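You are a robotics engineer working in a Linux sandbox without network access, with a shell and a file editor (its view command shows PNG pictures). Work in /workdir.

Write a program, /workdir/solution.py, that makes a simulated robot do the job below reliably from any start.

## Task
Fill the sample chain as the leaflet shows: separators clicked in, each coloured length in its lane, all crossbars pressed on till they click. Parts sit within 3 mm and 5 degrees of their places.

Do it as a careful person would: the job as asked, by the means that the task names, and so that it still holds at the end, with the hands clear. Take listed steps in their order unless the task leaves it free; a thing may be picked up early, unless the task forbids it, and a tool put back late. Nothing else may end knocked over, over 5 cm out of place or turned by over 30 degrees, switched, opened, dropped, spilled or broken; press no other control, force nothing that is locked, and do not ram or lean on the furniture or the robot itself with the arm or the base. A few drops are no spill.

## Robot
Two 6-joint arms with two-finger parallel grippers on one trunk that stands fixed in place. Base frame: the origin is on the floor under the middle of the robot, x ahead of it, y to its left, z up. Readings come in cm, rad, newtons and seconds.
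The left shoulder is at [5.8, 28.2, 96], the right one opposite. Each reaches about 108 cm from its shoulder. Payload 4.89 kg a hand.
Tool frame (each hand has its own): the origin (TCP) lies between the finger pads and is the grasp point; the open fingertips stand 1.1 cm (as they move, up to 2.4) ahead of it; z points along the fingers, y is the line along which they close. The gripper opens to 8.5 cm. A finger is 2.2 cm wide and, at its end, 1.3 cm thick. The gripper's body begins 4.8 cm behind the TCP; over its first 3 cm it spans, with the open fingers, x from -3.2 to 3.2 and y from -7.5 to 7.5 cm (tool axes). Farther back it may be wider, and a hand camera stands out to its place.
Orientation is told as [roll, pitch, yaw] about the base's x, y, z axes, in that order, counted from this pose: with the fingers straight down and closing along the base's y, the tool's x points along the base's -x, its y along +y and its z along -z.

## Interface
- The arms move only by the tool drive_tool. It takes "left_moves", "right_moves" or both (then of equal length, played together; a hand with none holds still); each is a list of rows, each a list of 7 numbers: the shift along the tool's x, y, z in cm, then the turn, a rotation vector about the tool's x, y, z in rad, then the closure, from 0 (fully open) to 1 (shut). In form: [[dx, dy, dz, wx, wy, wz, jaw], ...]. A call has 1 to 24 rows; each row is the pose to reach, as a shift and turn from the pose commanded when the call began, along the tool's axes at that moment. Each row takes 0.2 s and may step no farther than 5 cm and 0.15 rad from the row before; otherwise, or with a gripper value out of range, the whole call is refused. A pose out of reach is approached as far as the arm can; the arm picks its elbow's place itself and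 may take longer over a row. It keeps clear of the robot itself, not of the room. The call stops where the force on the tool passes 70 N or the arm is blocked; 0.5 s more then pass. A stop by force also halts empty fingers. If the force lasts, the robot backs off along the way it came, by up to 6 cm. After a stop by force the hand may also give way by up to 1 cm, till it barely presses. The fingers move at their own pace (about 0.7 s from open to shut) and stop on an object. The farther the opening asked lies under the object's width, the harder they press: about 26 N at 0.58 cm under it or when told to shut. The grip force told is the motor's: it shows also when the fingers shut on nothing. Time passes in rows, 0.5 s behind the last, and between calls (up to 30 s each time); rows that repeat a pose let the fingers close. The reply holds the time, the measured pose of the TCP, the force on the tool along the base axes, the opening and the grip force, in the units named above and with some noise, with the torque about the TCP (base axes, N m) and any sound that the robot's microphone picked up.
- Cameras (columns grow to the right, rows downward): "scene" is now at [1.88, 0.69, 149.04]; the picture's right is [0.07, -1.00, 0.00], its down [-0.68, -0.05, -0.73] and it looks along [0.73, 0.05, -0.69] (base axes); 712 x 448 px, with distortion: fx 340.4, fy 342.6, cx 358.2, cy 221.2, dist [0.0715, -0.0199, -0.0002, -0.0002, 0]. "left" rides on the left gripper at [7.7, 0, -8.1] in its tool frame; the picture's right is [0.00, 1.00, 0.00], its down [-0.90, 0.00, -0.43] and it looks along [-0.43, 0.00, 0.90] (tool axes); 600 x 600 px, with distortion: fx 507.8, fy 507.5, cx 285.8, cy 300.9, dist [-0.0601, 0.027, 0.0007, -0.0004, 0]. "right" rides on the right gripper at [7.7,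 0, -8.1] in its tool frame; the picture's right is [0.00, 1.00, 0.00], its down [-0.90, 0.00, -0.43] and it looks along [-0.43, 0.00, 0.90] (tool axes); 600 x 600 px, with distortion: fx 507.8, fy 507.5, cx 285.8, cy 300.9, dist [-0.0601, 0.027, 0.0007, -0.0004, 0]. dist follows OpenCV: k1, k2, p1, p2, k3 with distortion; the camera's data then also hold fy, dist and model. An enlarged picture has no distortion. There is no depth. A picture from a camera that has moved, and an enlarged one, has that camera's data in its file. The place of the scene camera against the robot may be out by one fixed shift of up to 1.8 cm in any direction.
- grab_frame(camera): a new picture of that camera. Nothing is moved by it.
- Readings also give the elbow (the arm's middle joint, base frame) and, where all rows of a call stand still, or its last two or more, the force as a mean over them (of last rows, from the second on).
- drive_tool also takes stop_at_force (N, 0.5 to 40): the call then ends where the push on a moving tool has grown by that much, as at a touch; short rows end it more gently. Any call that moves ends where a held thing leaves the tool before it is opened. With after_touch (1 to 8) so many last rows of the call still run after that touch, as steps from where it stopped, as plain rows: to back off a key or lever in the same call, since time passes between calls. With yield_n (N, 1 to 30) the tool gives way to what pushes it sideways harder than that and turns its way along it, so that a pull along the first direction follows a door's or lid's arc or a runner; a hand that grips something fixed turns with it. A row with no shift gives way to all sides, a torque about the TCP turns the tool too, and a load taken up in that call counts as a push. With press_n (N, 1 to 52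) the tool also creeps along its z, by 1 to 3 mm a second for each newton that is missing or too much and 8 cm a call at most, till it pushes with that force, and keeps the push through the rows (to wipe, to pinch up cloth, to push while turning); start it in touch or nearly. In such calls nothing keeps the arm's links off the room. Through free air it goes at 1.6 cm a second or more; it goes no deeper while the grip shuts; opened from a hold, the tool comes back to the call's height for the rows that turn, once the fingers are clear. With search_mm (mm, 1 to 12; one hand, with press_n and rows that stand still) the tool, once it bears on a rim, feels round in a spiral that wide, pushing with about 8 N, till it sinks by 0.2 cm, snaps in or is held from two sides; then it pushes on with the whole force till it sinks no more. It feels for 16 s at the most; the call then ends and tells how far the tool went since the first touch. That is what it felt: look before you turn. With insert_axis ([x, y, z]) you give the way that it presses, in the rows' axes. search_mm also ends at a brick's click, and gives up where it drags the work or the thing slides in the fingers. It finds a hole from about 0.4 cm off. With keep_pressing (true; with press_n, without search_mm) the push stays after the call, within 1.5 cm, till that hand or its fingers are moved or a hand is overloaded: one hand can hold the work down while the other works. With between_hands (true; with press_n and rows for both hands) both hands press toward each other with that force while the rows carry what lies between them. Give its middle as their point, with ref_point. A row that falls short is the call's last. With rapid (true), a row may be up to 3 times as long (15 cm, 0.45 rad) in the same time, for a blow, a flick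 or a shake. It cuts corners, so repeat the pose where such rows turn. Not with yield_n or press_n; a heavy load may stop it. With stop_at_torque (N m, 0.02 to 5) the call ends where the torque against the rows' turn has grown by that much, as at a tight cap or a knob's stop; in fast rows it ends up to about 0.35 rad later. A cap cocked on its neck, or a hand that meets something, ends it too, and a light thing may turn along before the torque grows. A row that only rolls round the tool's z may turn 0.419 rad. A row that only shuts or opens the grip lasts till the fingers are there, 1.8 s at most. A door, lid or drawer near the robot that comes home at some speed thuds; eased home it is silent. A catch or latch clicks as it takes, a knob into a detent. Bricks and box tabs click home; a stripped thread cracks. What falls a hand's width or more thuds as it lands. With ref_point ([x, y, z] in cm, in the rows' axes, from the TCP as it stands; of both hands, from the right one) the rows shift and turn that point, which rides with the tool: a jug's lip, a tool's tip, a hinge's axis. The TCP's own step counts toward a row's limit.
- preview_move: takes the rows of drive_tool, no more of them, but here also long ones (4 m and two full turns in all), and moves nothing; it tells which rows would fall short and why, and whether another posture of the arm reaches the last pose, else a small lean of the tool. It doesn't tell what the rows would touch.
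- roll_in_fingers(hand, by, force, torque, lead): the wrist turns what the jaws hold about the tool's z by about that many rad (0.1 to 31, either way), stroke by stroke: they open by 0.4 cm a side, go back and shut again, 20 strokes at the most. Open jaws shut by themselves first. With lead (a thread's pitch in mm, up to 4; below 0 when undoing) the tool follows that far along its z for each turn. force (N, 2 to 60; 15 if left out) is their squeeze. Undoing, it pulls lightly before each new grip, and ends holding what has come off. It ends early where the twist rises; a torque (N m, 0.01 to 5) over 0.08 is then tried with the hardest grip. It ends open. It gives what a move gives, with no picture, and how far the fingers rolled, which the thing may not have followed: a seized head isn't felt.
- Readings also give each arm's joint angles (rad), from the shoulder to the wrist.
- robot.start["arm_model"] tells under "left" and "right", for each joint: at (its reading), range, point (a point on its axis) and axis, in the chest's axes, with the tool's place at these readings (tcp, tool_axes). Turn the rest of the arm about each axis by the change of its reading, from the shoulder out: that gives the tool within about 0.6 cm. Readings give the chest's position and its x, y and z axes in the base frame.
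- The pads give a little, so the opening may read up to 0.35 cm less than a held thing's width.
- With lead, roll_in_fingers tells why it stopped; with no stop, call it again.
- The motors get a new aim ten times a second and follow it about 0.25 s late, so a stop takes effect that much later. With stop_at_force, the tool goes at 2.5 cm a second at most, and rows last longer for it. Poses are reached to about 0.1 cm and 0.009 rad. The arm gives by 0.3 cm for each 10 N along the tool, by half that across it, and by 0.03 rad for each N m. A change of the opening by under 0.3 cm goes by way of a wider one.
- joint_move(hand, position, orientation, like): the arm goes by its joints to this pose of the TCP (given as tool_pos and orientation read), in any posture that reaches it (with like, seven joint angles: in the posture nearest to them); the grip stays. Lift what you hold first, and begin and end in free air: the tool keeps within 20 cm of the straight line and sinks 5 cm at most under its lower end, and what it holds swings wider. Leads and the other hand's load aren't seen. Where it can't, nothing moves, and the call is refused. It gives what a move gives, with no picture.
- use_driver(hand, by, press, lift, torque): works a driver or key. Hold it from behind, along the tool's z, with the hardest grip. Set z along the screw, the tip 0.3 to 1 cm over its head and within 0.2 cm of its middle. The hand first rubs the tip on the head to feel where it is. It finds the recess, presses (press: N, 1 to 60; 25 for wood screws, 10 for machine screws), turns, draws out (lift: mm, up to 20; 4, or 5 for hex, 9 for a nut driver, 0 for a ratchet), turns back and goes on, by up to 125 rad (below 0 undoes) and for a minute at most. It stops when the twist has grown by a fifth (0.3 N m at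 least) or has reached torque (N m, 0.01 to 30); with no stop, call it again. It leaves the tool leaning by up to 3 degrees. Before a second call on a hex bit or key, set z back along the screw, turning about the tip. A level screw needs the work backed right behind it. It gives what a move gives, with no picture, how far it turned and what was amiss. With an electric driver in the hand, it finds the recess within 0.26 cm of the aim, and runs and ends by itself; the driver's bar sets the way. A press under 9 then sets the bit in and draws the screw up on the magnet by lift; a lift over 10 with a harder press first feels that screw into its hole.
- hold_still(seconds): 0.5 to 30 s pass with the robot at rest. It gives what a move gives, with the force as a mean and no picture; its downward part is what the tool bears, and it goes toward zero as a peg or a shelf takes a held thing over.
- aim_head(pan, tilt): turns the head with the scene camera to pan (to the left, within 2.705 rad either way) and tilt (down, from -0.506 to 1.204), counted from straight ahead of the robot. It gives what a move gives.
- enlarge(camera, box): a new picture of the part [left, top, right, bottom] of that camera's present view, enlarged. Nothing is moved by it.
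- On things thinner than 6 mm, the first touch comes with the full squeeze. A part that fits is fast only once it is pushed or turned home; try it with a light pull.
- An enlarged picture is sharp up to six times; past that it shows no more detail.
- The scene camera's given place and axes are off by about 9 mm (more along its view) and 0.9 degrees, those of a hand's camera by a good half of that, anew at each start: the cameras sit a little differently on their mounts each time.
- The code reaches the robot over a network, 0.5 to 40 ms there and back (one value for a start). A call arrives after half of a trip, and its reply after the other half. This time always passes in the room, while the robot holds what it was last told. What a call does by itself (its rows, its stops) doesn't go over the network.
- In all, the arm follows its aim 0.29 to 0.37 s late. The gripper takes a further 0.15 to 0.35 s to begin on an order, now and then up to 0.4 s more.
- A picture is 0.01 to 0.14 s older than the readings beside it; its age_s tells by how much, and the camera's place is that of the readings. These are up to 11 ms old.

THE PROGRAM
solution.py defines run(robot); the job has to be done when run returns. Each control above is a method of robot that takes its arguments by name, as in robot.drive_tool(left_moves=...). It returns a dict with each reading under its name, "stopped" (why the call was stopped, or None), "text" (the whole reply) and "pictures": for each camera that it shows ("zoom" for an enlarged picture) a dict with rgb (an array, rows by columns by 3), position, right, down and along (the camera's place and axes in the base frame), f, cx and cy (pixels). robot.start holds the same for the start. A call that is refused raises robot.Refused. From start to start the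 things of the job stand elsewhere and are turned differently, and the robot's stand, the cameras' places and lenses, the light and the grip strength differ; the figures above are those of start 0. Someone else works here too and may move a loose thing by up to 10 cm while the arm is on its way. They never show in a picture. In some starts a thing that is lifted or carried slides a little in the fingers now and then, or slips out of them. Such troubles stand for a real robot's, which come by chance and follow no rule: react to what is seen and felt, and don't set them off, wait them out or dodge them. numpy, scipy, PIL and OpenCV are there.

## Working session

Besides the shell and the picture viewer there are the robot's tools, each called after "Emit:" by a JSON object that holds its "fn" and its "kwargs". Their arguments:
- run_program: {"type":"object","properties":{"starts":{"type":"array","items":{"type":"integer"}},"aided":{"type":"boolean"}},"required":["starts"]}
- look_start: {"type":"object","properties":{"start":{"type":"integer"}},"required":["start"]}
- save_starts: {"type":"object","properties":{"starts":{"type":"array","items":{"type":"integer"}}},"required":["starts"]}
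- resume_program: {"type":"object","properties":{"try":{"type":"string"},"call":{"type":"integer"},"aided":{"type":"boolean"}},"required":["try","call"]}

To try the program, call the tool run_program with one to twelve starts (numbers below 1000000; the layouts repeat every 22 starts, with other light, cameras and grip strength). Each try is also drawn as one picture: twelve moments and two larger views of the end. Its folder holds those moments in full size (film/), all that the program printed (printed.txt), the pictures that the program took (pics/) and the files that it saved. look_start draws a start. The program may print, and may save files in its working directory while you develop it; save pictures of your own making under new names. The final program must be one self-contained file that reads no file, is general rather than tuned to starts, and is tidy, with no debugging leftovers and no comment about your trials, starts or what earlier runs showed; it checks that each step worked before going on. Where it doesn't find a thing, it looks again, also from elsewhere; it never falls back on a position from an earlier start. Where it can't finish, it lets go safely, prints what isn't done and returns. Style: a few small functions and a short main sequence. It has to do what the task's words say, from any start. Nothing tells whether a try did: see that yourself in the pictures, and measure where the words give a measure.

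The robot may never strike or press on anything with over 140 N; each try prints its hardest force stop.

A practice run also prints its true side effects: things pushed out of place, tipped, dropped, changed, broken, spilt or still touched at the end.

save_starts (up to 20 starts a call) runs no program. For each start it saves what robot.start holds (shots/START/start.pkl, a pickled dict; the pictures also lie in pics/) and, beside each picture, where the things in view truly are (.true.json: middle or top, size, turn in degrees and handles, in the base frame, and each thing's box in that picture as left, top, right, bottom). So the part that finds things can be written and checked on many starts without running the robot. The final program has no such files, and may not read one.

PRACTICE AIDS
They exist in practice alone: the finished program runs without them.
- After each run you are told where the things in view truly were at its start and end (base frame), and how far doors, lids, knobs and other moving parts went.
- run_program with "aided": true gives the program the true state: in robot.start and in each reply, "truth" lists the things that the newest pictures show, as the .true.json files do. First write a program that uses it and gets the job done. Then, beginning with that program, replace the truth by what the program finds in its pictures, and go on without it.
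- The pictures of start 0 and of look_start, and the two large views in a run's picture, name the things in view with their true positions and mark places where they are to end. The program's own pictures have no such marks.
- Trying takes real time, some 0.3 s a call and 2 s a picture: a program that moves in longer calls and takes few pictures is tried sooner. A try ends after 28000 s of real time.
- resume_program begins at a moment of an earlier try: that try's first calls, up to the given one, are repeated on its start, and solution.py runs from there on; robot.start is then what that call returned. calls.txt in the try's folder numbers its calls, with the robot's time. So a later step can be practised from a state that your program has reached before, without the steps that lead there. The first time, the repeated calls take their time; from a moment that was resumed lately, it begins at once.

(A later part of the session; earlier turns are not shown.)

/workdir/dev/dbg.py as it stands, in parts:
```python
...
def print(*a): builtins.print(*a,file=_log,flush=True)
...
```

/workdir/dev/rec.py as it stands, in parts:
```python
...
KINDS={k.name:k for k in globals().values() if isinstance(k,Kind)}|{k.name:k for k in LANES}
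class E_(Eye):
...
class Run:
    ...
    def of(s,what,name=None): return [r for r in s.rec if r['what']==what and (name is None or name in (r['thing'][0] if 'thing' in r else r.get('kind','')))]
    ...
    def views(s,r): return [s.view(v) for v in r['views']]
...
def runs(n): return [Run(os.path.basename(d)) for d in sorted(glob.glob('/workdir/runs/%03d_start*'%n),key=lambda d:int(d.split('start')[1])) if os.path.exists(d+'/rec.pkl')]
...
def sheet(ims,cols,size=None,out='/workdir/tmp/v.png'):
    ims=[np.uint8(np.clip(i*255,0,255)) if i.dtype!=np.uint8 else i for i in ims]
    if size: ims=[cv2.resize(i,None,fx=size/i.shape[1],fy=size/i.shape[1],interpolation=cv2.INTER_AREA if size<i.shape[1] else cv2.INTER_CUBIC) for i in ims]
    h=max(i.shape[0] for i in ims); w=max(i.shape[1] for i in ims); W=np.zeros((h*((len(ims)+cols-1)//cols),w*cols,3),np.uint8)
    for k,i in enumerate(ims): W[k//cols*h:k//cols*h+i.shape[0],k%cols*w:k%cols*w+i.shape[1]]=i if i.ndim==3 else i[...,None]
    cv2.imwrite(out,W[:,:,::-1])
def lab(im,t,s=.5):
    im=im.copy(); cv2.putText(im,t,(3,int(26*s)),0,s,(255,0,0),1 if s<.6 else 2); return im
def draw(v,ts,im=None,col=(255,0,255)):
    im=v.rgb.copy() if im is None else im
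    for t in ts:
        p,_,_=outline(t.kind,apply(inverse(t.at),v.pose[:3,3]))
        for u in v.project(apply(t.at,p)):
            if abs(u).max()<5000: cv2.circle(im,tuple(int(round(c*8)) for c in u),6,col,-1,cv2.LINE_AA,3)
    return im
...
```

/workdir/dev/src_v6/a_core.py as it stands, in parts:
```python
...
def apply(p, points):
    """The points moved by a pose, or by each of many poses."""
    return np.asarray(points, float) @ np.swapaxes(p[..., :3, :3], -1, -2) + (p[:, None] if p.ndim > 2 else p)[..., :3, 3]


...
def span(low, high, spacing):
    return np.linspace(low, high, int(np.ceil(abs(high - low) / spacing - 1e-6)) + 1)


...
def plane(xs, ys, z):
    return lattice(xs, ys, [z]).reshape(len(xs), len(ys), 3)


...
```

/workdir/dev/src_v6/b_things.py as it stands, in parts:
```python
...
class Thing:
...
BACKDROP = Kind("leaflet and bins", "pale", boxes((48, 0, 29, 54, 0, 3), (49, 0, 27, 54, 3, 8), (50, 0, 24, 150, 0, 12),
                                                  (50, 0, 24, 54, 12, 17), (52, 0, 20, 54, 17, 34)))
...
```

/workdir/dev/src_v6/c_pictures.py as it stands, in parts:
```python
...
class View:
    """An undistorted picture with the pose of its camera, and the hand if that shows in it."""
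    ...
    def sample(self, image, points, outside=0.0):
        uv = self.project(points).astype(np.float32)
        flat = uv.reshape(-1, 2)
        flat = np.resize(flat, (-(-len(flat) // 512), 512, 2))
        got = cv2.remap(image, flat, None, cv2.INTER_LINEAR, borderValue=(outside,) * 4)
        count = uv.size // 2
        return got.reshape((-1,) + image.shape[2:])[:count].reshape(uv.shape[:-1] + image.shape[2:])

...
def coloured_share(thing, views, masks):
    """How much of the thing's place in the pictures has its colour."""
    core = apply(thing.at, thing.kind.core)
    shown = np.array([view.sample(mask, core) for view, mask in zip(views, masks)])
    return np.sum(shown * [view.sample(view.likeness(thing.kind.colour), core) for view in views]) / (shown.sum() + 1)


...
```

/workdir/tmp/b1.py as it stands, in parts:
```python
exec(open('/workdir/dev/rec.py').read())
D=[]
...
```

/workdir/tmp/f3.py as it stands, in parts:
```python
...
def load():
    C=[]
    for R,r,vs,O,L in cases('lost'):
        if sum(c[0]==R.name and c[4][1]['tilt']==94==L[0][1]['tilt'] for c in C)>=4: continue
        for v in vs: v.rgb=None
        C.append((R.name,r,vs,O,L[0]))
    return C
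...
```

```bash
cd /workdir && python3 tmp/lg.py 021_start14 300 | cut -c1-300 | tail -n +1 | awk 'NR>25' | head -70
```

```text
#660 Ml sep sup 0.44 (1.63 1.17 2.08 | yaw 7 xz -0.17 yz 0.98 zz 0.04) err [0.42 0.06 0.01] t 93 
#668 Ml sep sup 0.43 (0.37 5.79 1.89 | yaw -86 xz -0.94 yz -0.34 zz 0.02) err [-2.23 3.08 -0.15] t 93 #676 M- #698 M- 
#704 PICK left sep cost 0.01 open 3.6 toolz [-0. -0. -1.]  -> (2.60 5.60 4.30 | 0 zz 1.00) bite 1.60  tooly [-0.45 0.89 0.] fit 0.79 [0.06 0.13 -0.] #713 grip w 2.04 f 43 tool [4.13 26.95 4.66]  #720 press SNAP 
#722 PICK left sep cost 6.36 open 3.6 toolz [-0.02 0.62 -0.78]  -> (-3.00 22.00 3.20 | -90 zz 1.00) bite 0.30  tooly [-1. -0.04 -0.01] fit 0.81 [-0. 0.11 0.01] #730 grip w 1.98 f 43 tool [-2.82 22.11 2.64]  #731 put_down 
#743 Ml sep sup 0.56 (-2.89 22.17 3.17 | yaw 89 xz -0.01 yz 0.03 zz 1.00) err [-0.03 0.14 -0.03] t 0 
#743 PICK left sep cost 0.08 open 3.6 toolz [-0.03 -0.01 -1.]  -> (0.00 5.60 4.30 | 0 zz 1.00) bite 1.60  tooly [-1. 0.01 0.03] fit 0.79 [-0.01 0.2 -0.03] #751 grip w 2.02 f 43 tool [-2.87 22.26 3.93]  
Trying again: forced drop row 12 of 15 at [0.07 5.66 10.45]. 
#768 Ml sep sup 0.61 (1.01 1.25 1.27 | yaw 94 xz -0.99 yz -0.01 zz -0.17) err [-0. 0.13 0.04] t 100 
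#776 Ml sep sup 0.61 (-0.52 8.14 4.16 | yaw 13 xz -0.00 yz 0.01 zz 1.00) err [-0.05 0.15 -0.04] t 0 
#776 PICK left sep cost 0.01 open 3.6 toolz [-0. 0.01 -1.]  -> (0.00 5.60 4.30 | 0 zz 1.00) bite 1.60  tooly [-0.23 0.97 0.01] fit 0.81 [0.01 0.12 -0.04] #781 grip w 2.01 f 43 tool [-0.45 8.12 4.99]  #788 press SNAP 
#790 PICK left sep cost 3.22 open 2.7 toolz [0.18 -0.04 -0.98]  -> (-3.00 22.00 0.35 | 180 xz -1.00 yz 0.00 zz -0.00) bite 0.33  tooly [0.98 -0.03 0.18] fit 0.85 [-0.01 0.12 0.04] #799 grip w 2.27 f 43 tool [0.63 3.12 3.75]  #800 put_down 
#812 Ml sep sup 0.66 (-2.88 22.05 0.20 | yaw 170 xz -1.00 yz 0.01 zz -0.07) err [-0.07 0.07 0.01] t 94 
#812 PICK left sep cost 1.34 open 3.6 toolz [-0.07 0.01 -1.]  -> (-3.00 22.00 0.35 | 180 xz -1.00 yz 0.00 zz -0.00) bite 0.55  tooly [0.03 1. 0.01] fit 0.81 [-0.1 0.07 0.01] #821 grip w 2.20 f 43 tool [-5.39 22.03 2.48]  #822 put_down 
#834 Ml sep sup 0.65 (-2.90 22.03 0.20 | yaw -175 xz -1.00 yz -0.01 zz -0.07) err [-0.09 0.15 0.01] t 94 
#834 PICK left sep cost 1.34 open 3.6 toolz [-0.07 -0.01 -1.]  -> (-3.00 22.00 0.35 | 180 xz -1.00 yz 0.00 zz -0.00) bite 0.55  tooly [0.02 1. -0.01] fit 0.78 [-0.06 0.14 0.01] #842 grip w 2.18 f 43 tool [-5.25 22.06 2.45]  #843 put_down 
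#855 Ml sep sup 0.65 (-2.91 22.21 0.20 | yaw -165 xz -1.00 yz -0.02 zz -0.07) err [-0. 0.1 0.02] t 94 
#855 PICK left sep cost 1.34 open 3.6 toolz [-0.07 -0.02 -1.]  -> (-3.00 22.00 0.35 | 180 xz -1.00 yz 0.00 zz -0.00) bite 0.55  tooly [-0.06 1. -0.02] fit 0.82 [-0.02 0.08 0.02] #864 grip w 2.18 f 43 tool [-5.34 22.12 2.51]  #865 put_down 
#877 Ml sep sup 0.65 (-2.83 22.26 0.22 | yaw 163 xz -1.00 yz 0.03 zz -0.09) err [-0.01 0.13 0.06] t 94 
#877 PICK left sep cost 1.55 open 3.6 toolz [-0.09 0.03 -1.]  -> (-3.00 22.00 0.35 | 180 xz -1.00 yz 0.00 zz -0.00) bite 0.45  tooly [-0.07 1. 0.03] fit 0.80 [-0.03 0.14 0.06] #886 grip w 2.21 f 43 tool [-4.25 22.1 2.52]  #887 put_down 
#899 Ml sep sup 0.63 (-2.96 22.12 0.20 | yaw 176 xz -1.00 yz 0.01 zz -0.07) err [-0.06 0.05 0.] t 94 
#899 PICK left sep cost 1.34 open 3.6 toolz [-0.07 0. -1.]  -> (-3.00 22.00 0.35 | 180 xz -1.00 yz 0.00 zz -0.00) bite 0.55  tooly [-0.03 1. 0.01] fit 0.81 [-0.07 0.06 0.] #908 grip w 2.22 f 43 tool [-5.46 22.03 2.45]  #909 put_down 
#921 Ml sep sup 0.63 (-3.03 22.12 0.19 | yaw -178 xz -1.00 yz -0.00 zz -0.07) err [-0.02 0.11 0.01] t 94 
#921 PICK left sep cost 1.34 open 3.6 toolz [-0.07 -0. -1.]  -> (-3.00 22.00 0.35 | 180 xz -1.00 yz 0.00 zz -0.00) bite 0.55  tooly [0. 1. -0.] fit 0.80 [-0.01 0.09 0.01] #926 grip w 2.19 f 44 tool [-5.42 22.13 2.61]  #927 put_down 
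#939 Ml sep sup 0.66 (-2.87 22.19 0.20 | yaw 170 xz -1.00 yz 0.02 zz -0.08) err [-0.06 0.1 0.03] t 94 
#939 PICK left sep cost 1.34 open 3.6 toolz [-0.08 0.01 -1.]  -> (-3.00 22.00 0.35 | 180 xz -1.00 yz 0.00 zz -0.00) bite 0.55  tooly [-0.04 1. 0.02] fit 0.81 [-0.07 0.09 0.03] #947 grip w 2.21 f 42 tool [-5.28 22.04 2.49]  #948 put_down 
#960 Ml sep sup 0.65 (-2.98 22.02 0.21 | yaw 161 xz -1.00 yz 0.03 zz -0.08) err [-0.08 0.13 0.04] t 94 
#960 PICK left sep cost 1.39 open 3.6 toolz [-0.08 0.03 -1.]  -> (-3.00 22.00 0.35 | 180 xz -1.00 yz 0.00 zz -0.00) bite 0.55  tooly [0.02 1. 0.03] fit 0.82 [-0.11 0.13 0.04] #969 grip w 2.19 f 44 tool [-6.02 22.02 2.53]  #970 put_down 
#982 Ml sep sup 0.65 (-3.01 22.10 0.20 | yaw 172 xz -1.00 yz 0.01 zz -0.07) err [-0. 0.06 0.01] t 94 
#982 PICK left sep cost 1.34 open 3.6 toolz [-0.07 0.01 -1.]  -> (-3.00 22.00 0.35 | 180 xz -1.00 yz 0.00 zz -0.00) bite 0.55  tooly [-0.01 1. 0.01] fit 0.79 [0.01 0.04 0.01] #991 grip w 2.19 f 42 tool [-5.45 22.04 2.48]  #992 put_down 
#1004 Ml sep sup 0.64 (-3.01 22.16 0.19 | yaw -178 xz -1.00 yz -0.00 zz -0.07) err [-0. 0.07 -0.] t 94 
#1004 PICK left sep cost 1.34 open 3.6 toolz [-0.07 -0. -1.]  -> (-3.00 22.00 0.35 | 180 xz -1.00 yz 0.00 zz -0.00) bite 0.55  tooly [-0.04 1. -0.] fit 0.81 [0.02 0.07 -0.] #1013 grip w 2.17 f 43 tool [-5.39 22.06 2.48]  #1014 put_down 
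#1026 Ml sep sup 0.65 (-2.93 22.16 0.20 | yaw 170 xz -1.00 yz 0.01 zz -0.08) err [-0.02 0.1 0.02] t 94 
#1026 PICK left sep cost 1.34 open 3.6 toolz [-0.08 0.01 -1.]  -> (-3.00 22.00 0.35 | 180 xz -1.00 yz 0.00 zz -0.00) bite 0.55  tooly [-0.02 1. 0.01] fit 0.79 [-0.03 0.11 0.02] #1035 grip w 2.20 f 43 tool [-5.4 22.03 2.49]  #1036 put_down 
#1048 Ml sep sup 0.65 (-3.01 22.19 0.20 | yaw 173 xz -1.00 yz 0.01 zz -0.08) err [-0. 0.14 0.02] t 94 
#1048 PICK left sep cost 1.34 open 3.6 toolz [-0.08 0.01 -1.]  -> (-3.00 22.00 0.35 | 180 xz -1.00 yz 0.00 zz -0.00) bite 0.55  tooly [-0.02 1. 0.01] fit 0.80 [-0.02 0.15 0.02] #1055 grip w 2.22 f 43 tool [-5.38 22.09 2.48]  #1056 put_down 
#1068 Ml sep sup 0.65 (-2.98 22.18 0.20 | yaw 171 xz -1.00 yz 0.01 zz -0.07) err [-0.07 0.13 0.01] t 94 
#1068 PICK left sep cost 1.39 open 3.6 toolz [-0.07 0.01 -1.]  -> (-3.00 22.00 0.35 | 180 xz -1.00 yz 0.00 zz -0.00) bite 0.55  tooly [-0.02 1. 0.01] fit 0.80 [-0.05 0.14 0.01] #1076 grip w 2.20 f 43 tool [-5.93 22.1 2.52]  #1077 put_down 
#1089 Ml sep sup 0.65 (-3.04 22.21 0.19 | yaw 179 xz -1.00 yz 0.00 zz -0.08) err [-0.03 0.11 0.02] t 94 
#1089 PICK left sep cost 1.34 open 3.6 toolz [-0.08 0. -1.]  -> (-3.00 22.00 0.35 | 180 xz -1.00 yz 0.00 zz -0.00) bite 0.55  tooly [-0.05 1. 0.] fit 0.81 [-0.04 0.1 0.02] #1097 grip w 2.22 f 43 tool [-5.45 22.13 2.66]  #1098 put_down 
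#1110 Ml sep sup 0.63 (-2.88 22.23 0.20 | yaw -171 xz -1.00 yz -0.01 zz -0.08) err [-0.06 0.1 0.02] t 94 
#1110 PICK left sep cost 1.34 open 3.6 toolz [-0.08 -0.01 -1.]  -> (-3.00 22.00 0.35 | 180 xz -1.00 yz 0.00 zz -0.00) bite 0.55  tooly [-0.07 1. -0.01] fit 0.82 [-0.08 0.07 0.02] #1119 grip w 2.20 f 43 tool [-5.32 22.08 2.5]  #1120 put_down 
#1132 Ml sep sup 0.65 (-2.95 22.25 0.21 | yaw 165 xz -1.00 yz 0.03 zz -0.08) err [-0.04 0.04 0.05] t 94 
#1132 PICK left sep cost 1.40 open 3.6 toolz [-0.09 0.02 -1.]  -> (-3.00 22.00 0.35 | 180 xz -1.00 yz 0.00 zz -0.00) bite 0.55  tooly [-0.06 1. 0.03] fit 0.81 [-0.07 0.04 0.05] #1140 grip w 2.21 f 43 tool [-5.86 22.01 2.72]  #1141 put_down 
#1153 Ml sep sup 0.65 (-2.90 22.13 0.19 | yaw -175 xz -1.00 yz -0.00 zz -0.07) err [0. 0.07 -0.] t 94 
#1153 PICK left sep cost 1.34 open 3.6 toolz [-0.06 -0.01 -1.]  -> (-3.00 22.00 0.35 | 180 xz -1.00 yz 0.00 zz -0.00) bite 0.55  tooly [-0.03 1. -0.] fit 0.79 [0.01 0.06 -0.] #1162 grip w 2.22 f 43 tool [-5.3 22.08 2.44]  #1163 put_down 
#1175 Ml sep sup 0.65 (-3.02 22.14 0.20 | yaw 176 xz -1.00 yz 0.01 zz -0.07) err [-0.01 0.07 0.01] t 94 
#1175 PICK left sep cost 1.34 open 3.6 toolz [-0.07 0.01 -1.]  -> (-3.00 22.00 0.35 | 180 xz -1.00 yz 0.00 zz -0.00) bite 0.55  tooly [-0.03 1. 0.01] fit 0.79 [0.01 0.06 0.01] #1184 grip w 2.19 f 43 tool [-5.43 22.05 2.46]  #1185 put_down 
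#1197 Ml sep sup 0.65 (-2.98 22.13 0.19 | yaw -176 xz -1.00 yz -0.00 zz -0.07) err [0.03 0.09 0.] t 94 
#1197 PICK left sep cost 1.34 open 3.6 toolz [-0.07 -0. -1.]  -> (-3.00 22.00 0.35 | 180 xz -1.00 yz 0.00 zz -0.00) bite 0.55  tooly [-0.01 1. -0.] fit 0.81 [0. 0.08 0.] #1203 grip w 2.21 f 43 tool [-5.39 22.14 2.46]  #1204 put_down 
#1216 Ml sep sup 0.65 (-2.90 22.26 0.20 | yaw -170 xz -1.00 yz -0.01 zz -0.08) err [-0.09 0.13 0.03] t 94 
#1216 PICK left sep cost 1.34 open 3.6 toolz [-0.08 -0.01 -1.]  -> (-3.00 22.00 0.35 | 180 xz -1.00 yz 0.00 zz -0.00) bite 0.55  tooly [-0.06 1. -0.01] fit 0.81 [-0.1 0.12 0.03] #1224 grip w 2.20 f 43 tool [-5.29 22.15 2.62]  #1225 put_down 
#1237 Ml sep sup 0.65 (-2.86 22.28 0.20 | yaw 179 xz -1.00 yz 0.01 zz -0.07) err [-0.04 0.15 0.01] t 94 
#1237 PICK left sep cost 1.34 open 3.6 toolz [-0.07 0. -1.]  -> (-3.00 22.00 0.35 | 180 xz -1.00 yz 0.00 zz -0.00) bite 0.55  tooly [-0.07 1. 0.01] fit 0.82 [-0.06 0.13 0.01] #1246 grip w 2.20 f 43 tool [-5.28 22. 2.47]  #1247 put_down 
#1259 Ml sep sup 0.68 (-2.94 22.01 0.20 | yaw 166 xz -1.00 yz 0.02 zz -0.07) err [-0.03 0.12 0.01] t 94 
#1259 PICK left sep cost 1.39 open 3.6 toolz [-0.07 0.02 -1.]  -> (-3.00 22.00 0.35 | 180 xz -1.00 yz 0.00 zz -0.00) bite 0.55  tooly [0.02 1. 0.02] fit 0.80 [-0.06 0.12 0.01] #1265 grip w 2.18 f 43 tool [-5.86 21.96 2.48]  #1266 put_down 
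#1278 Ml sep sup 0.68 (-2.96 22.10 0.19 | yaw 177 xz -1.00 yz 0.00 zz -0.07) err [-0.05 0.1 0.01] t 94 
Stopped: the work gets no further. 
Not in place: sep. END #1284 real 3488 cpu 717 rss 290 
```

```bash
cd /workdir && cat dev/fake.py; cat tmp/t2.py; python3 tmp/lg.py 021_start16 300 | cut -c1-260 | tail -42
```

```text
import pickle,glob,sys,types,time
exec(compile(''.join(open(f).read() for f in sorted(glob.glob('/workdir/src/*.py'))),'src','exec'))
np.set_printoptions(precision=2, suppress=True, linewidth=190)
def ps(at):
    return '(%.1f %.1f %.1f | yaw %.0f xz %.2f yz %.2f zz %.2f)'%(*at[:3,3],np.degrees(np.arctan2(at[1,0],at[0,0])),at[2,0],at[2,1],at[2,2])
KINDS={k.name:k for k in(*LANES,STAND,TRAY,RACK,BAR,SEPARATOR,CHAIN,PLATE,BACKDROP)}
def fake(chain):
    st=pickle.load(open('/workdir/shots/0/start.pkl','rb'))
    b=Bench(types.SimpleNamespace(start=st))
    for a in b.arms: a.eye.chain=chain
    return b
def from_truth(run):
    log,cal=pickle.load(open(f'/workdir/runs/{run}/views.pkl','rb'))
    b=fake(cal['left'][0]); T=next(d for tag,d,cam in log if tag=='truth')
    for t in T:
        c=apply(inverse(cal['left'][0]),t['centre']); c[2]=t['centre'][2]-74; y=np.radians(t['yaw']); n=t['name']
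        k={'crossbar':BAR,'separator':SEPARATOR,'separator stand':STAND,'crossbar stand':TRAY,'cable rest':RACK}.get(n) or next((k for k in LANES if k.colour in n and 'sample' in n),None)
        if k is None: continue
        at=slide(c)@spin(Z,y+(0 if k.round or k is RACK else np.pi/2))
        if k is BAR and t['tilt']>40: at=at@spin(X,np.radians(t['tilt']))
        mid=np.array([k.shape[:,0].min(0),k.shape[:,1].max(0)]).mean(0)
        b.loose.append(Thing(k,at@slide(-mid)))
    return b
__name__='x'; exec(open('/workdir/tmp/t1.py').read()); cv2.setNumThreads(1)
OUT=[]
def things(l): return [Thing(KINDS[n],at) for n,at in l]
def pick(bench,thing,plan):
    OUT.append('pick(%.1f b%.2f w%.1f)'%(plan.cost,plan.bite,plan.opening)); bench.loose.remove(thing); plan.arm.load=Thing(thing.kind,plan.held); plan.arm.fakepose=plan.tool; return plan.arm
def put_down(bench,arm,goal): OUT.append('up' if goal[2,2]>.9 else 'down'); bench.loose.append(Thing(arm.load.kind,goal,True))
def put_anywhere(bench,arm):
    relief=Relief(bench.others()); _,goal=placing(arm,arm.load,free_spots(Thing(SEPARATOR,arm.fakepose@arm.load.at),relief)[:60],relief); OUT.append('FISHED'); put_down(bench,arm,goal)
def drag(bench,thing,plan):
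    OUT.append('drag(%.1f %.1f)'%tuple((plan.goal[:3,3]-plan.tool[:3,3])[:2])); bench.tried.append(plan.tool[:3,3])
    thing.at=plan.goal@inverse(plan.tool)@thing.at; thing.at=rested(thing,Relief(bench.others(thing)))
def trial(chain,others,at,seated=None):
    b=fake(chain); O=[t for t in things(others) if t.kind not in(CHAIN,PLATE,BACKDROP)]
    O=[t for t in O if not(t.kind is SEPARATOR and (in_chain(t) or t.at[2,2]<.99)) and not (t.kind is not SEPARATOR and t.kind.depths and in_chain(t))]
    th=Thing(SEPARATOR,at,True); b.loose=[th]; b.seated=[Thing(t.kind,t.at) for t in O]+[Thing(SEPARATOR,s) for s in SLOTS[:seated or 0]]; n=len(b.seated); OUT.clear(); t=time.time()
    for k in range(7):
        try: advance(b)
        except Failed as e: OUT.append('FAILED'); break
        if len(b.seated)>n: OUT.append('ok'); break
    else: OUT.append('LOOP')
    return 'mid %s xz %.2f yz %.2f zz %.2f  '%(apply(at,SEPARATOR.middle).round(1),*at[2,:3])+' '.join(OUT)+' %.0fs'%(time.time()-t)
F=[pickle.load(open(f,'rb')) for f in sorted(glob.glob('/workdir/tmp/fallen_*.pkl'))]
if sys.argv[2]=='real':
    for name,n,chain,others,at in F[int(sys.argv[1])::2]: print(name[9:],n,trial(chain,others,at),flush=True)
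#399 PICK right sep cost 6.26 open 3.6 toolz [0.62 0.01 -0.78]  -> (-3.00 -22.00 3.20 | 90 zz 1.00) bite 0.30  tooly [-0.01 1. 0.] fit 0.78 [-0.01 0.01 0.] #408 grip w 2.01 f 33 tool [3.48 23.87 2.69]  #409 put_down 
#422 Mr sep sup 0.56 (-3.00 -22.06 3.16 | yaw 90 xz 0.00 yz 0.01 zz 1.00) err [0.03 0.11 -0.04] t 0 
#422 PICK right sep cost 0.09 open 3.6 toolz [-0.01 0. -1.]  -> (2.60 5.60 4.30 | 0 zz 1.00) bite 1.60  tooly [-1. -0. 0.01] fit 0.73 [0.02 -0.08 -0.04] #430 grip w 1.99 f 32 tool [-3.01 -22.24 4.06]  
Trying again: forced drop row 9 of 15 at [1.54 -0.38 10.63]. 
#454 Mr sep sup 0.67 (4.06 -1.66 1.76 | yaw 145 xz -1.00 yz 0.06 zz -0.03) err [0.03 0.09 0.2] t 85 
#454 DRAG right sep at (2.73 -2.53 4.54 | yaw 180 xz 0.00 yz 0.00 zz -1.00) by [-1.8 3.12 0.] 
#471 Ml sep sup 0.65 (3.61 -0.75 1.89 | yaw 98 xz -0.98 yz 0.17 zz 0.10) err [-0. -0.03 0.03] t 82 
#471 DRAG right sep at (2.04 -1.77 4.46 | yaw 180 xz 0.00 yz 0.00 zz -1.00) by [-1.4 2.42 0.] 
#490 Ml sep sup 0.67 (2.60 0.44 1.81 | yaw -106 xz -1.00 yz -0.02 zz -0.09) err [0.09 -0.09 0.15] t 90 
#490 PICK left sep cost 2.06 open 3.1 toolz [0.07 0.09 -0.99]  -> (3.00 24.00 0.35 | -0 xz -1.00 yz 0.00 zz -0.00) bite 0.55  tooly [0.88 -0.48 0.02] fit 0.86 [0.08 -0.05 0.15] #498 grip w 0.00 f 26 tool [1.08 -2.21 4.56]  
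Trying again: the fingers missed the sep. 
#518 Mr sep sup 0.66 (2.84 0.48 1.80 | yaw -168 xz -1.00 yz 0.00 zz -0.00) err [0.05 0.1 0.] t 90 
#518 PICK left sep cost 1.94 open 4.6 toolz [0.18 -0.08 -0.98]  -> (3.00 24.00 0.35 | -90 xz -1.00 yz 0.00 zz -0.00) bite 0.40  tooly [0.38 0.92 -0.] fit 0.92 [0.16 -0.11 0.] #529 grip w 2.75 f 32 tool [1.15 -0.68 4.17]  #530 put_down 
Trying again: the sep slipped out. 
#550 Ml sep sup 0.67 (-0.98 21.93 0.20 | yaw 170 xz -1.00 yz 0.01 zz -0.06) err [0.09 0. -0.] t 94 
#558 Ml sep sup 0.68 (2.66 8.84 1.32 | yaw -116 xz -0.97 yz -0.11 zz -0.20) err [0.03 -0.03 -0.05] t 104 
#558 PICK left sep cost 1.71 open 3.6 toolz [0.06 -0.09 -0.99]  -> (5.00 22.00 0.35 | 90 xz -1.00 yz 0.00 zz -0.00) bite 0.55  tooly [-0.61 0.79 -0.11] fit 0.77 [0. -0.07 -0.05] #567 grip w 2.21 f 32 tool [0.26 7.4 4.14]  #568 put_down 
#582 Ml sep sup 0.64 (5.11 21.96 0.21 | yaw 75 xz -1.00 yz 0.02 zz -0.08) err [0.05 -0.06 0.04] t 94 
#582 PICK left sep cost 7.19 open 2.7 toolz [0.01 0.77 -0.64]  -> (3.00 22.00 3.20 | 0 zz 1.00) bite 0.30  tooly [1. 0. 0.02] fit 0.81 [0.03 -0.01 0.04] 
Trying again: something is in the hand's way. 
#604 Ml sep sup 0.63 (5.10 21.97 0.19 | yaw 89 xz -1.00 yz 0.00 zz -0.08) err [0.05 -0.05 0.01] t 94 
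#604 PICK left sep cost 6.60 open 3.1 toolz [-0. 0.77 -0.64]  -> (3.00 22.00 3.20 | 0 zz 1.00) bite 0.30  tooly [1. 0. 0.] fit 0.86 [0.05 0. 0.01] 
Trying again: something is in the hand's way. 
#629 Ml sep sup 0.63 (5.10 21.98 0.20 | yaw 86 xz -1.00 yz 0.01 zz -0.08) err [0.04 -0.04 0.02] t 94 
#629 PICK left sep cost 9.60 open 3.1 toolz [-0. 0.77 -0.64]  -> (3.00 22.00 3.20 | 0 zz 1.00) bite 0.30  tooly [1. 0.01 0.01] fit 0.75 [0.05 -0.1 0.02] 
Trying again: something is in the hand's way. 
#652 Ml sep sup 0.62 (5.10 21.95 0.19 | yaw 88 xz -1.00 yz 0.00 zz -0.07) err [0.05 -0.07 0.01] t 94 
#652 PICK left sep cost 1.46 open 3.6 toolz [0.14 0.01 -0.99]  -> (1.00 24.00 0.35 | 180 xz -1.00 yz 0.00 zz -0.00) bite 0.55  tooly [0.01 1. 0.01] fit 0.78 [0.1 -0.03 -0.] #657 grip w 1.99 f 31 tool [-2.64 21.9 2.74]  #658 put_down 
#670 Ml sep sup 0.65 (0.93 23.96 0.19 | yaw -179 xz -1.00 yz -0.00 zz -0.07) err [-0.02 0.01 0.] t 94 
#670 PICK left sep cost 1.34 open 3.6 toolz [-0.07 -0. -1.]  -> (1.00 24.00 0.35 | 180 xz -1.00 yz 0.00 zz -0.00) bite 0.55  tooly [-0.01 1. -0.] fit 0.77 [-0.02 0.01 0.] #678 grip w 2.20 f 32 tool [-1.53 23.87 2.56]  #679 put_down 
#691 Ml sep sup 0.63 (1.10 23.83 0.20 | yaw -177 xz -1.00 yz -0.01 zz -0.07) err [0.06 -0.02 0.01] t 94 
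#691 PICK left sep cost 1.34 open 3.6 toolz [-0.07 -0. -1.]  -> (1.00 24.00 0.35 | 180 xz -1.00 yz 0.00 zz -0.00) bite 0.55  tooly [0.05 1. -0.01] fit 0.79 [0.07 -0.02 0.01] #700 grip w 2.20 f 32 tool [-1.3 24.01 2.49]  #701 put_down 
#713 Ml sep sup 0.65 (1.03 23.95 0.19 | yaw -176 xz -1.00 yz -0.01 zz -0.08) err [-0.01 -0.08 0.02] t 94 
#713 PICK left sep cost 1.34 open 3.6 toolz [-0.08 -0. -1.]  -> (1.00 24.00 0.35 | 180 xz -1.00 yz 0.00 zz -0.00) bite 0.55  tooly [0.01 1. -0.01] fit 0.80 [-0.03 -0.09 0.02] #721 grip w 2.22 f 32 tool [-1.45 23.92 2.63]  #722 put_down 
#734 Ml sep sup 0.64 (1.14 23.84 0.22 | yaw 153 xz -1.00 yz 0.03 zz -0.07) err [0. -0.04 0.04] t 94 
#734 PICK left sep cost 1.39 open 3.6 toolz [-0.07 0.04 -1.]  -> (1.00 24.00 0.35 | 180 xz -1.00 yz 0.00 zz -0.00) bite 0.55  tooly [0.04 1. 0.03] fit 0.78 [-0.03 -0.02 0.04] #743 grip w 2.20 f 32 tool [-1.78 23.9 2.52]  #744 put_down 
#756 Ml sep sup 0.64 (1.10 23.87 0.19 | yaw 180 xz -1.00 yz -0.00 zz -0.08) err [0.06 -0.03 0.01] t 94 
#756 PICK left sep cost 1.34 open 3.6 toolz [-0.08 0. -1.]  -> (1.00 24.00 0.35 | 180 xz -1.00 yz 0.00 zz -0.00) bite 0.55  tooly [0.03 1. -0.] fit 0.79 [0.07 -0.03 0.01] #764 grip w 2.18 f 32 tool [-1.37 23.98 2.55]  #765 put_down 
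#777 Ml sep sup 0.64 (1.04 23.80 0.22 | yaw 157 xz -1.00 yz 0.03 zz -0.07) err [0. -0.1 0.03] t 94 
#777 PICK left sep cost 1.39 open 3.6 toolz [-0.07 0.03 -1.]  -> (1.00 24.00 0.35 | 180 xz -1.00 yz 0.00 zz -0.00) bite 0.55  tooly [0.03 1. 0.03] fit 0.80 [-0.03 -0.11 0.03] #786 grip w 2.21 f 32 tool [-1.89 23.78 2.51]  #787 put_down 
Stopped: the work gets no further. 
Not in place: sep, sep, sep. END #798 real 2448 cpu 480 rss 289 
```

```bash
cd /workdir && grep -A4 "^ #582 PICK\|^ #604 PICK\|^ #490 PICK\|^ #518 PICK" runs/021_start16/log.txt | cut -c1-290; echo; for s in 1 6 7 15 8; do echo "== $s"; grep -B3 "^Trying again: [^f]" runs/021_start$s/log.txt | grep -v "^--\|ADVANCE\|measure\| fit " | sed -E 's/stopped in row.*hand\)//; s/; the commanded.*//; s/held \[[^]]*\]//; s/ +/ /g' | cut -c1-200 | head -24; done
```

```text
 #490 PICK left separator cost 2.06 open 3.1 toolz [ 0.07  0.09 -0.99] held [2.78 0.   2.98] -> (3.00 24.00 0.35 | yaw -0 xz -1.00 yz 0.00 zz -0.00) bite 0.55 from (2.60 0.44 1.81 | yaw -106 xz -1.00 yz -0.02 zz -0.09) tooly [ 0.88 -0.48  0.02]
  #492 pick fit separator sup 0.86 step [-0.    0.01  0.03  0.    0.    0.  ] T:err [ 0.08 -0.05  0.15] yaw -29.0 tilt 90
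   #498 grip w 0.00 f 26 tool [ 1.08 -2.21  4.56] held [ 2.76 -0.03  3.07]
Trying again: the fingers missed the separator.
 #498 let_go
--
 #518 PICK left separator cost 1.94 open 4.6 toolz [ 0.18 -0.08 -0.98] held [-0.72  1.6   2.49] -> (3.00 24.00 0.35 | yaw -90 xz -1.00 yz 0.00 zz -0.00) bite 0.40 from (2.84 0.48 1.80 | yaw -168 xz -1.00 yz 0.00 zz -0.00) tooly [ 0.38  0.92 -0.  ]
  #523 pick fit separator sup 0.92 step [-0.   -0.09 -0.05 -0.    0.   -0.  ] T:err [ 0.16 -0.11  0.  ] yaw -22.0 tilt 90
   #529 grip w 2.75 f 32 tool [ 1.15 -0.68  4.17] held [-0.72  1.68  2.55]
 #530 put_down
Trying again: the separator slipped out.
--
 #582 PICK left separator cost 7.19 open 2.7 toolz [ 0.01  0.77 -0.64] held [-1.8   0.    1.53] -> (3.00 22.00 3.20 | yaw 0 xz 0.00 yz 0.00 zz 1.00) bite 0.30 from (5.11 21.96 0.21 | yaw 75 xz -1.00 yz 0.02 zz -0.08) tooly [1.   0.   0.02]
  #585 pick fit separator sup 0.81 step [ 0.   -0.02 -0.05  0.   -0.    0.  ] T:err [ 0.03 -0.01  0.04] yaw -180.0 tilt 94
   #590 t1335 l {'stop_at_force': 4} at [ 5.03 21.94  3.42] load None F [-0.4 -1.7  0.4] w 2.71 None stopped in row 5 (left hand): the force on the tool changed by as much as was asked; the commanded pose now li
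Trying again: something is in the hand's way.
 #590 let_go
--
 #604 PICK left separator cost 6.60 open 3.1 toolz [-0.    0.77 -0.64] held [-1.45  0.    1.89] -> (3.00 22.00 3.20 | yaw 0 xz 0.00 yz 0.00 zz 1.00) bite 0.30 from (5.10 21.97 0.19 | yaw 89 xz -1.00 yz 0.00 zz -0.08) tooly [1. 0. 0.]
  #606 pick fit separator sup 0.86 step [ 0.    0.   -0.05  0.   -0.    0.  ] T:err [0.05 0.   0.01] yaw -180.0 tilt 94
   #611 t1383 l {'stop_at_force': 4} at [ 5.11 21.55  3.12] load None F [0.5 0.1 1.1] w 3.15 None stopped in row 4 (left hand): the force on the tool changed by as much as was asked; the commanded pose now li
Trying again: something is in the hand's way.
 #611 let_go

== 1
 #264 t588 l {'stop_at_force': 1.5} at [0.88 2.77 3.58] load None F [-0.2 0. 0.9] w 3.67 None : the force on the tool changed by as much as was asked
 #265 grip gently w 3.07 f 4 tool [0.86 2.77 3.7 ] 
Trying again: the separator slipped out.
 #296 t652 l {'stop_at_force': 1.5} at [0.97 2.63 3.55] load None F [0.5 0.6 0.6] w 3.66 None : the force on the tool changed by as much as was asked
 #297 grip gently w 3.16 f 5 tool [0.93 2.61 3.63] 
Trying again: the separator slipped out.
 #329 grip gently w 3.21 f 8 tool [1.1 2.75 3.6 ] 
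 #330 put_anywhere
 #330 put_down
Trying again: the separator slipped out.
 #709 PICK left separator cost 0.08 open 3.6 toolz [-0.04 0. -1. ] -> (-2.60 5.60 4.30 | yaw 180 xz 0.00 yz 0.00 zz 1.00) bite 1.60 from (-0.84 22.02 3.18 | yaw 89 xz 0.00 yz 0.04 zz 1.00) tooly [ 1. 
 #715 grip w 1.99 f 25 tool [-0.88 22. 3.9 ] 
Trying again: the separator slipped out.
== 6
 #624 t1506 l {'stop_at_force': 1.5} at [-1.39 9.07 4.15] load None F [0.6 1. 0.1] w 3.6 None : the force on the tool changed by as much as was asked
 #625 grip w 0.00 f 17 tool [-1.39 9.07 4.15] 
Trying again: the fingers missed the separator.
 #670 grip gently w 3.23 f 5 tool [0.8 8.37 3.52] 
 #671 put_anywhere
 #671 put_down
Trying again: the separator slipped out.
 #776 t1873 r {'stop_at_force': 1.5} at [ 10.86 -23.66 2.63] load None F [-0.5 -0.1 -0.3] w 4.65 None : the force on the tool changed by as much as was asked
 #777 grip gently w 3.15 f 4 tool [ 10.88 -23.67 2.72] 
Trying again: the separator slipped out.
 #827 t2002 r {'stop_at_force': 1.5} at [ 11.41 -24.49 2.6 ] load None F [-0.1 0.7 0.5] w 4.6 None : the force on the tool changed by as much as was asked
 #828 grip gently w 3.22 f 5 tool [ 11.4 -24.51 2.68] 
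 #829 put_down
Trying again: the separator slipped out.
 #983 t2380 l {'stop_at_force': 1.5} at [-1.15 8.25 3.52] load None F [-0.2 0.2 0.2] w 3.7 None : the force on the tool changed by as much as was asked
 #984 grip gently w 3.14 f 3 tool [-1.15 8.25 3.55] 
Trying again: the separator slipped out.
 #1043 grip gently w 3.21 f 5 tool [-1. 8.3 3.52] 
 #1044 put_anywhere
 #1044 put_down
Trying again: the separator slipped out.
== 7
 #342 t690 l {'stop_at_force': 1.5} at [ 3.58 19.96 3.24] load None F [ 0. 0.8 -0.5] w 3.58 None : the force on the tool changed by as much as was asked
 #343 grip w 2.01 f 22 tool [ 3.59 19.86 3.36] 
 #344 put_down
Trying again: the separator slipped out.
 #454 PICK left separator cost 2.65 open 4.6 toolz [ 0.05 -0.03 -1. ] -> (-1.00 22.00 0.35 | yaw -0 xz -1.00 yz 0.00 zz -0.00) bite 0.20 from (3.65 20.97 0.20 | yaw -30 xz -1.00 yz 0.01 zz -0.06) tool
 #462 grip gently w 3.09 f 4 tool [ 5.43 21.52 2.69] 
Trying again: the separator slipped out.
 #488 PICK left separator cost 3.41 open 4.6 toolz [ 0.17 0.27 -0.95] -> (5.00 22.00 0.35 | yaw -0 xz -1.00 yz 0.00 zz -0.00) bite 0.20 from (3.46 21.08 0.29 | yaw -81 xz -1.00 yz 0.08 zz -0.05) tooly
 #497 grip gently w 2.84 f 1 tool [ 4.91 20.54 3.04] 
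Trying again: the fingers missed the separator.
 #531 t1067 l {'stop_at_force': 1.5} at [ 3.03 21.34 2.64] load None F [ 1. -0.9 0.1] w 2.74 None : the force on the tool changed by as much as was asked
 #533 grip gently w 1.72 f 0 tool [ 3.03 21.34 2.65] 
Trying again: the fingers missed the separator.
 #622 PICK left separator cost 1.96 open 4.6 toolz [-0.12 0.03 -0.99] -> (-1.00 22.00 0.35 | yaw -0 xz -1.00 yz 0.00 zz -0.00) bite 0.40 from (1.96 12.23 1.91 | yaw 19 xz -1.00 yz -0.07 zz 0.03) tooly
 #627 grip w 0.13 f 15 tool [3.09 9.93 4.46] 
Trying again: the fingers missed the separator.
 #645 PICK left separator cost 1.76 open 4.6 toolz [ 0.01 -0. -1. ] -> (-1.00 22.00 0.35 | yaw -0 xz -1.00 yz 0.00 zz -0.00) bite 0.40 from (1.85 12.49 1.94 | yaw -11 xz -1.00 yz -0.01 zz -0.00) tooly
 #653 grip w 0.01 f 12 tool [ 1.93 10.85 4.59] 
Trying again: the fingers missed the separator.
 #678 grip w 3.24 f 23 tool [ 2.08 12.09 4.04] 
 #679 put_down
Trying again: the separator slipped out.
 #729 PICK left separator cost 0.07 open 3.6 toolz [-0. -0. -1.] -> (-2.60 5.60 4.30 | yaw 180 xz 0.00 yz 0.00 zz 1.00) bite 1.60 from (-2.97 22.00 3.15 | yaw -90 xz 0.00 yz -0.00 zz 1.00) tooly [-1. 
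 #737 grip w 2.01 f 22 tool [-2.95 21.66 3.95] 
== 15
 #240 grip w 0.00 f 22 tool [ 1. -0.53 4.47] 
Trying again: the fingers missed the separator.
 #430 PICK left separator cost 0.08 open 3.6 toolz [ 0. -0. -1.] -> (2.60 5.60 4.30 | yaw 180 xz 0.00 yz 0.00 zz 1.00) bite 1.60 from (-2.87 26.00 3.16 | yaw -89 xz 0.00 yz 0.00 zz 1.00) tooly [-1. -0
 #438 grip w 2.00 f 28 tool [-2.99 25.84 4.01] 
Trying again: the separator slipped out.
 #484 PICK left separator cost 2.51 open 3.1 toolz [ 0.19 -0.02 -0.98] -> (-3.00 -22.00 3.20 | yaw -90 xz 0.00 yz 0.00 zz 1.00) bite 0.35 from (6.88 8.35 4.16 | yaw -12 xz -0.00 yz 0.02 zz 1.00) tooly
Trying again: the separator has been moved.
 #520 PICK left separator cost 4.42 open 3.6 toolz [ 0.52 -0.27 -0.81] -> (-3.00 -22.00 3.20 | yaw -90 xz 0.00 yz 0.00 zz 1.00) bite 0.23 from (6.86 8.37 4.16 | yaw -12 xz -0.00 yz 0.00 zz 1.00) tooly
Trying again: the separator has been moved.
 #932 PICK left separator cost 6.74 open 2.7 toolz [-0.15 0.04 -0.99] -> (-3.00 28.00 0.35 | yaw -0 xz -1.00 yz 0.00 zz -0.00) bite 0.13 from (-2.58 -4.28 2.14 | yaw -103 xz -0.97 yz 0.04 zz 0.22) too
 #944 grip gently w 1.72 f 0 tool [-1.2 -2.26 4.19] 
Trying again: the fingers missed the separator.
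== 8
 #197 PICK left separator cost 1.77 open 4.6 toolz [ 0.01 -0.05 -1. ] -> (-3.00 22.00 0.35 | yaw 180 xz -1.00 yz 0.00 zz -0.00) bite 0.40 from (1.19 12.38 1.80 | yaw -81 xz -1.00 yz -0.01 zz -0.05) to
 #207 grip w 3.21 f 26 tool [ 1.3 10.84 4.01] 
Trying again: the separator slipped out.
 #226 PICK left separator cost 3.45 open 2.7 toolz [ 0.01 0.1 -1. ] -> (-1.00 22.00 0.35 | yaw 180 xz -1.00 yz 0.00 zz -0.00) bite 0.27 from (-2.19 -3.41 1.21 | yaw 89 xz -0.96 yz 0.01 zz -0.29) tooly
 #236 t572 l {'stop_at_force': 4} at [-2.14 -1.45 5.5 ] load None F [ 1. -0.7 -1. ] w 2.68 None : the force on the tool changed by as much as was asked
Trying again: something is in the hand's way.
 #362 t876 l {'stop_at_force': 1.5} at [ 0.97 -3.07 3.55] load None F [ 0.9 1. -0.6] w 3.7 None : the force on the tool changed by as much as was asked
 #363 grip gently w 3.08 f 3 tool [ 0.98 -3.07 3.63] 
Trying again: the separator slipped out.
 #401 t957 l {'stop_at_force': 1.5} at [ 1.11 -3.1 3.52] load None F [-0.6 0.7 0.4] w 3.71 None : the force on the tool changed by as much as was asked
 #402 grip gently w 3.18 f 4 tool [ 1.14 -3.07 3.6 ] 
Trying again: the separator slipped out.
 #708 grip w 2.02 f 26 tool [ 2.98 22.19 3.9 ] 
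 #715 t1677 l {'press_n': 14, 'search_mm': 4} at [2.61 5.55 4.98] load [2.58 5.56 4.24] F [-0.4 -1.2 1.3] w 2.02 snap : it sank and bears again, or is held from two sides
Trying again: no separator could be found or reached.
 candidate 0.01 (9.40 -32.00 2.80 | yaw 0 xz 0.00 yz 0.00 zz 1.00)
 candidate 0.00 (13.00 -34.80 2.80 | yaw 0 xz 0.00 yz 0.00 zz 1.00)
Trying again: no separator could be found or reached.
 candidate 0.11 (-3.70 25.70 2.80 | yaw 0 xz 0.00 yz 0.00 zz 1.00)
 candidate 0.09 (-0.70 25.70 2.80 | yaw 0 xz 0.00 yz 0.00 zz 1.00)
Trying again: no separator could be found or reached.
 candidate 0.00 (4.50 -34.90 2.80 | yaw 0 xz 0.00 yz 0.00 zz 1.00)
 candidate 0.00 (-4.30 -34.80 2.80 | yaw 0 xz 0.00 yz 0.00 zz 1.00)
Trying again: no separator could be found or reached.
```

```bash
cd /workdir && python3 - <<'E'
import json,glob
for s in range(22):
    fs=glob.glob(f'shots/{s}/pics/*scene*.true.json')+glob.glob(f'shots/{s}/*scene*.true.json')
    if not fs: continue
    T=json.load(open(fs[0])); T=T if isinstance(T,list) else T.get('things',T)
    if s==0: print([ (t['name'],t.get('centre'),t.get('size')) for t in T if not any(k in t['name'] for k in('separator','crossbar','sample'))])
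    print(s,[(t['name'][:9],t.get('centre'),t.get('size'),t.get('yaw')) for t in T if 'leaflet' in t['name'] or 'chain' in t['name']], 'maxbar',max([t['centre'][0] for t in T if t['name']=='crossbar']+[0]))
E
```

```text
[]
0 [] maxbar 102.4
1 [] maxbar 95.3
2 [] maxbar 102.2
3 [] maxbar 105.8
4 [] maxbar 97.4
5 [] maxbar 93.7
6 [] maxbar 103.7
7 [] maxbar 102.3
8 [] maxbar 98.0
9 [] maxbar 94.7
10 [] maxbar 104.0
11 [] maxbar 99.7
12 [] maxbar 93.3
13 [] maxbar 100.4
14 [] maxbar 100.2
15 [] maxbar 98.5
16 [] maxbar 98.7
17 [] maxbar 96.0
18 [] maxbar 99.8
19 [] maxbar 91.3
```

```bash
cd /workdir && cat > tmp/v1.py <<'E'
exec(open('/workdir/dev/rec.py').read())
ims=[]
for name in ('022_start46','022_start47','022_start48','022_start50'):
    R=Run(name); st=R.of('state')[0]; f=R.file[sorted(R.file)[0]]
    d=json.load(open(f[:-3]+'json')); d['rgb']=cv2.imread(f)[:,:,::-1].copy()
    v=View(d,E_('scene',*st['cal']['scene']))
    g=plane(span(62,10,.15),span(50,-50,.15),0); im=np.uint8(v.sample(np.float32(d['rgb']),g))
    for b in BACKDROP.shape[:1]:
        cv2.rectangle(im,(int((50-b[1,1])/.15),0),(int((50-b[0,1])/.15),int((62-b[0,0])/.15)),(255,0,255),1)
    for x in (30,40): cv2.line(im,(0,int((62-x)/.15)),(20,int((62-x)/.15)),(255,0,0),1)
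    ims.append(lab(im,name+' %.1f %.1f'%tuple(st['cal']['left'][0][:2,3]),.6))
sheet(ims,2)
E
python3 tmp/v1.py
```

```text
(no output)
```

View /workdir/tmp/v.png

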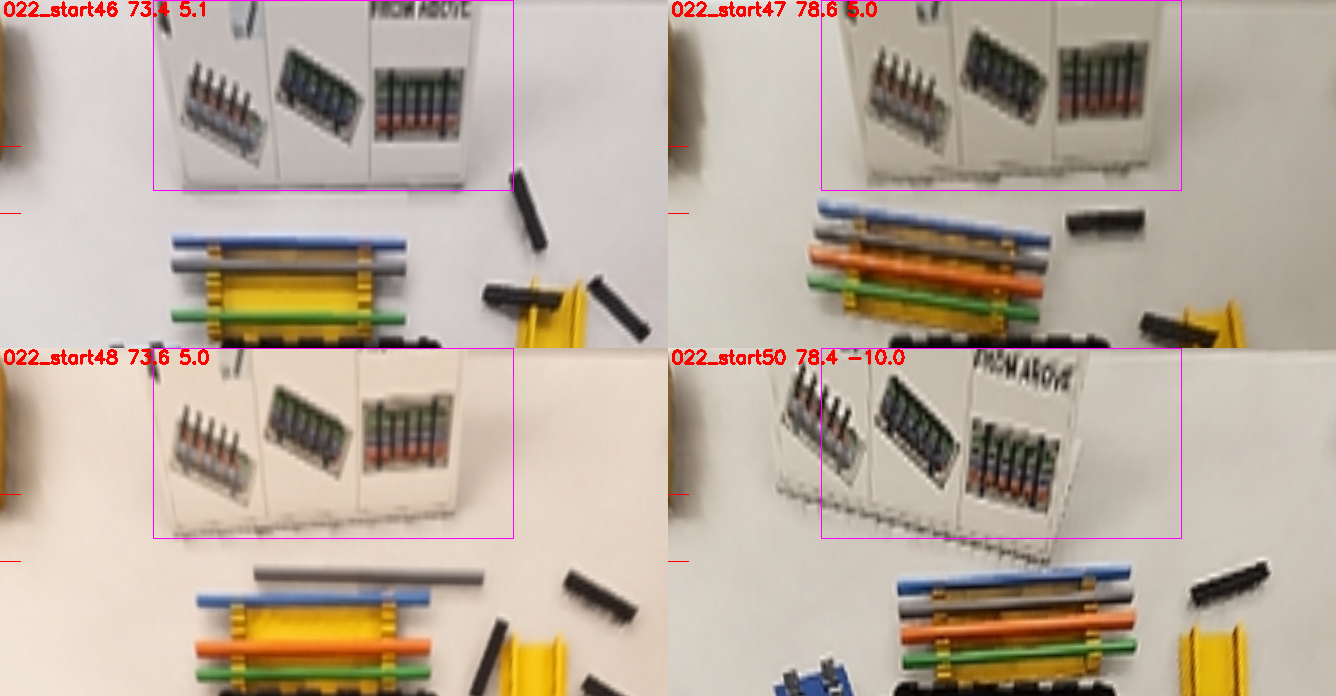

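```bash
cd /workdir && cat > tmp/v1.py <<'E'
exec(open('/workdir/dev/rec.py').read())
ims=[]
for name,n in (('022_start21',135),('022_start21',267)):
  R=Run(name)
  for r in R.of('measure'):
   if r['n']==n:
    for v in R.views(r):
        t=Thing(KINDS[r['thing'][0]],r['result'][1]); print(coloured_share(t,[v],[np.ones_like(v.grey)]), np.median(v.sample(v.colours,apply(t.at,t.kind.core)),axis=0))
        ims.append(lab(draw(v,[t]),'%d %.2f'%(r['n'],r['result'][0]),.8))
sheet(ims[:3],3,450)
for R in runs(22):
    print(R.name[4:],' '.join('%s%.2f'%(r['thing'][0][:2],r['result'][0]) for r in R.of('measure') if r['n']<200 and r['result'][0]>.2))
E
python3 tmp/v1.py
```

```text
0.08911901 [0.61 0.62 0.66]
0.99310344 [0.21 0.2  0.22]
0.71828014 [0.45 0.46 0.49]
0.9836066 [0.79 0.8  0.79]
0.9836066 [0.57 0.56 0.56]
0.9836066 [0.64 0.63 0.6 ]
start20 bl1.00 gr0.91 or0.94 gr0.98 st0.72 ra0.81 tr0.57 cr0.85 cr0.70 cr0.72 cr0.80 cr0.84
start21 bl1.00 gr0.64 or0.93 gr0.97 st0.76 ra0.75 tr0.52 cr0.88 cr0.87 cr0.40 cr0.74 cr0.77 cr0.76 cr0.49
start44 bl1.00 gr0.91 or1.00 gr0.97 st0.73 ra0.60 tr0.68 cr0.79 cr0.83 cr0.68 cr0.81 cr0.81
start46 bl1.00 gr0.82 or0.94 gr0.98 st0.75 ra0.57 tr0.76 cr0.79 cr0.83 cr0.70 cr0.77 cr0.84
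start47 bl1.00 gr0.84 or0.93 gr0.97 st0.73 ra0.23 ra0.72 tr0.75 cr0.90 cr0.78 cr0.89 cr0.81 cr0.71
start48 bl1.00 gr0.93 or0.95 gr0.99 st0.73 ra0.31 ra0.55 tr0.73 cr0.78 cr0.75 cr0.70 cr0.78 cr0.83
start49 bl0.99 gr0.90 or0.99 gr0.98 st0.72 ra0.80 tr0.74 cr0.79 cr0.83 cr0.76 cr0.74 cr0.77 cr0.89
start50 bl1.00 gr0.67 or0.93 gr0.99 st0.73 ra0.21 ra0.73 tr0.70 cr0.85 cr0.86 cr0.71 cr0.81 cr0.69
start51 bl1.00 gr0.85 or0.95 gr0.99 st0.68 ra0.25 ra0.74 tr0.73 cr0.86 cr0.89 cr0.92 cr0.79 cr0.81
start53 bl0.99 gr0.79 or0.96 gr0.99 st0.73 ra0.23 ra0.48 tr0.71 cr0.85 cr0.80 cr0.81 cr0.85 cr0.67
start54 bl1.00 gr0.89 or0.98 gr0.98 st0.75 ra0.53 tr0.77 cr0.85 cr0.78 cr0.81 cr0.80 cr0.78
```

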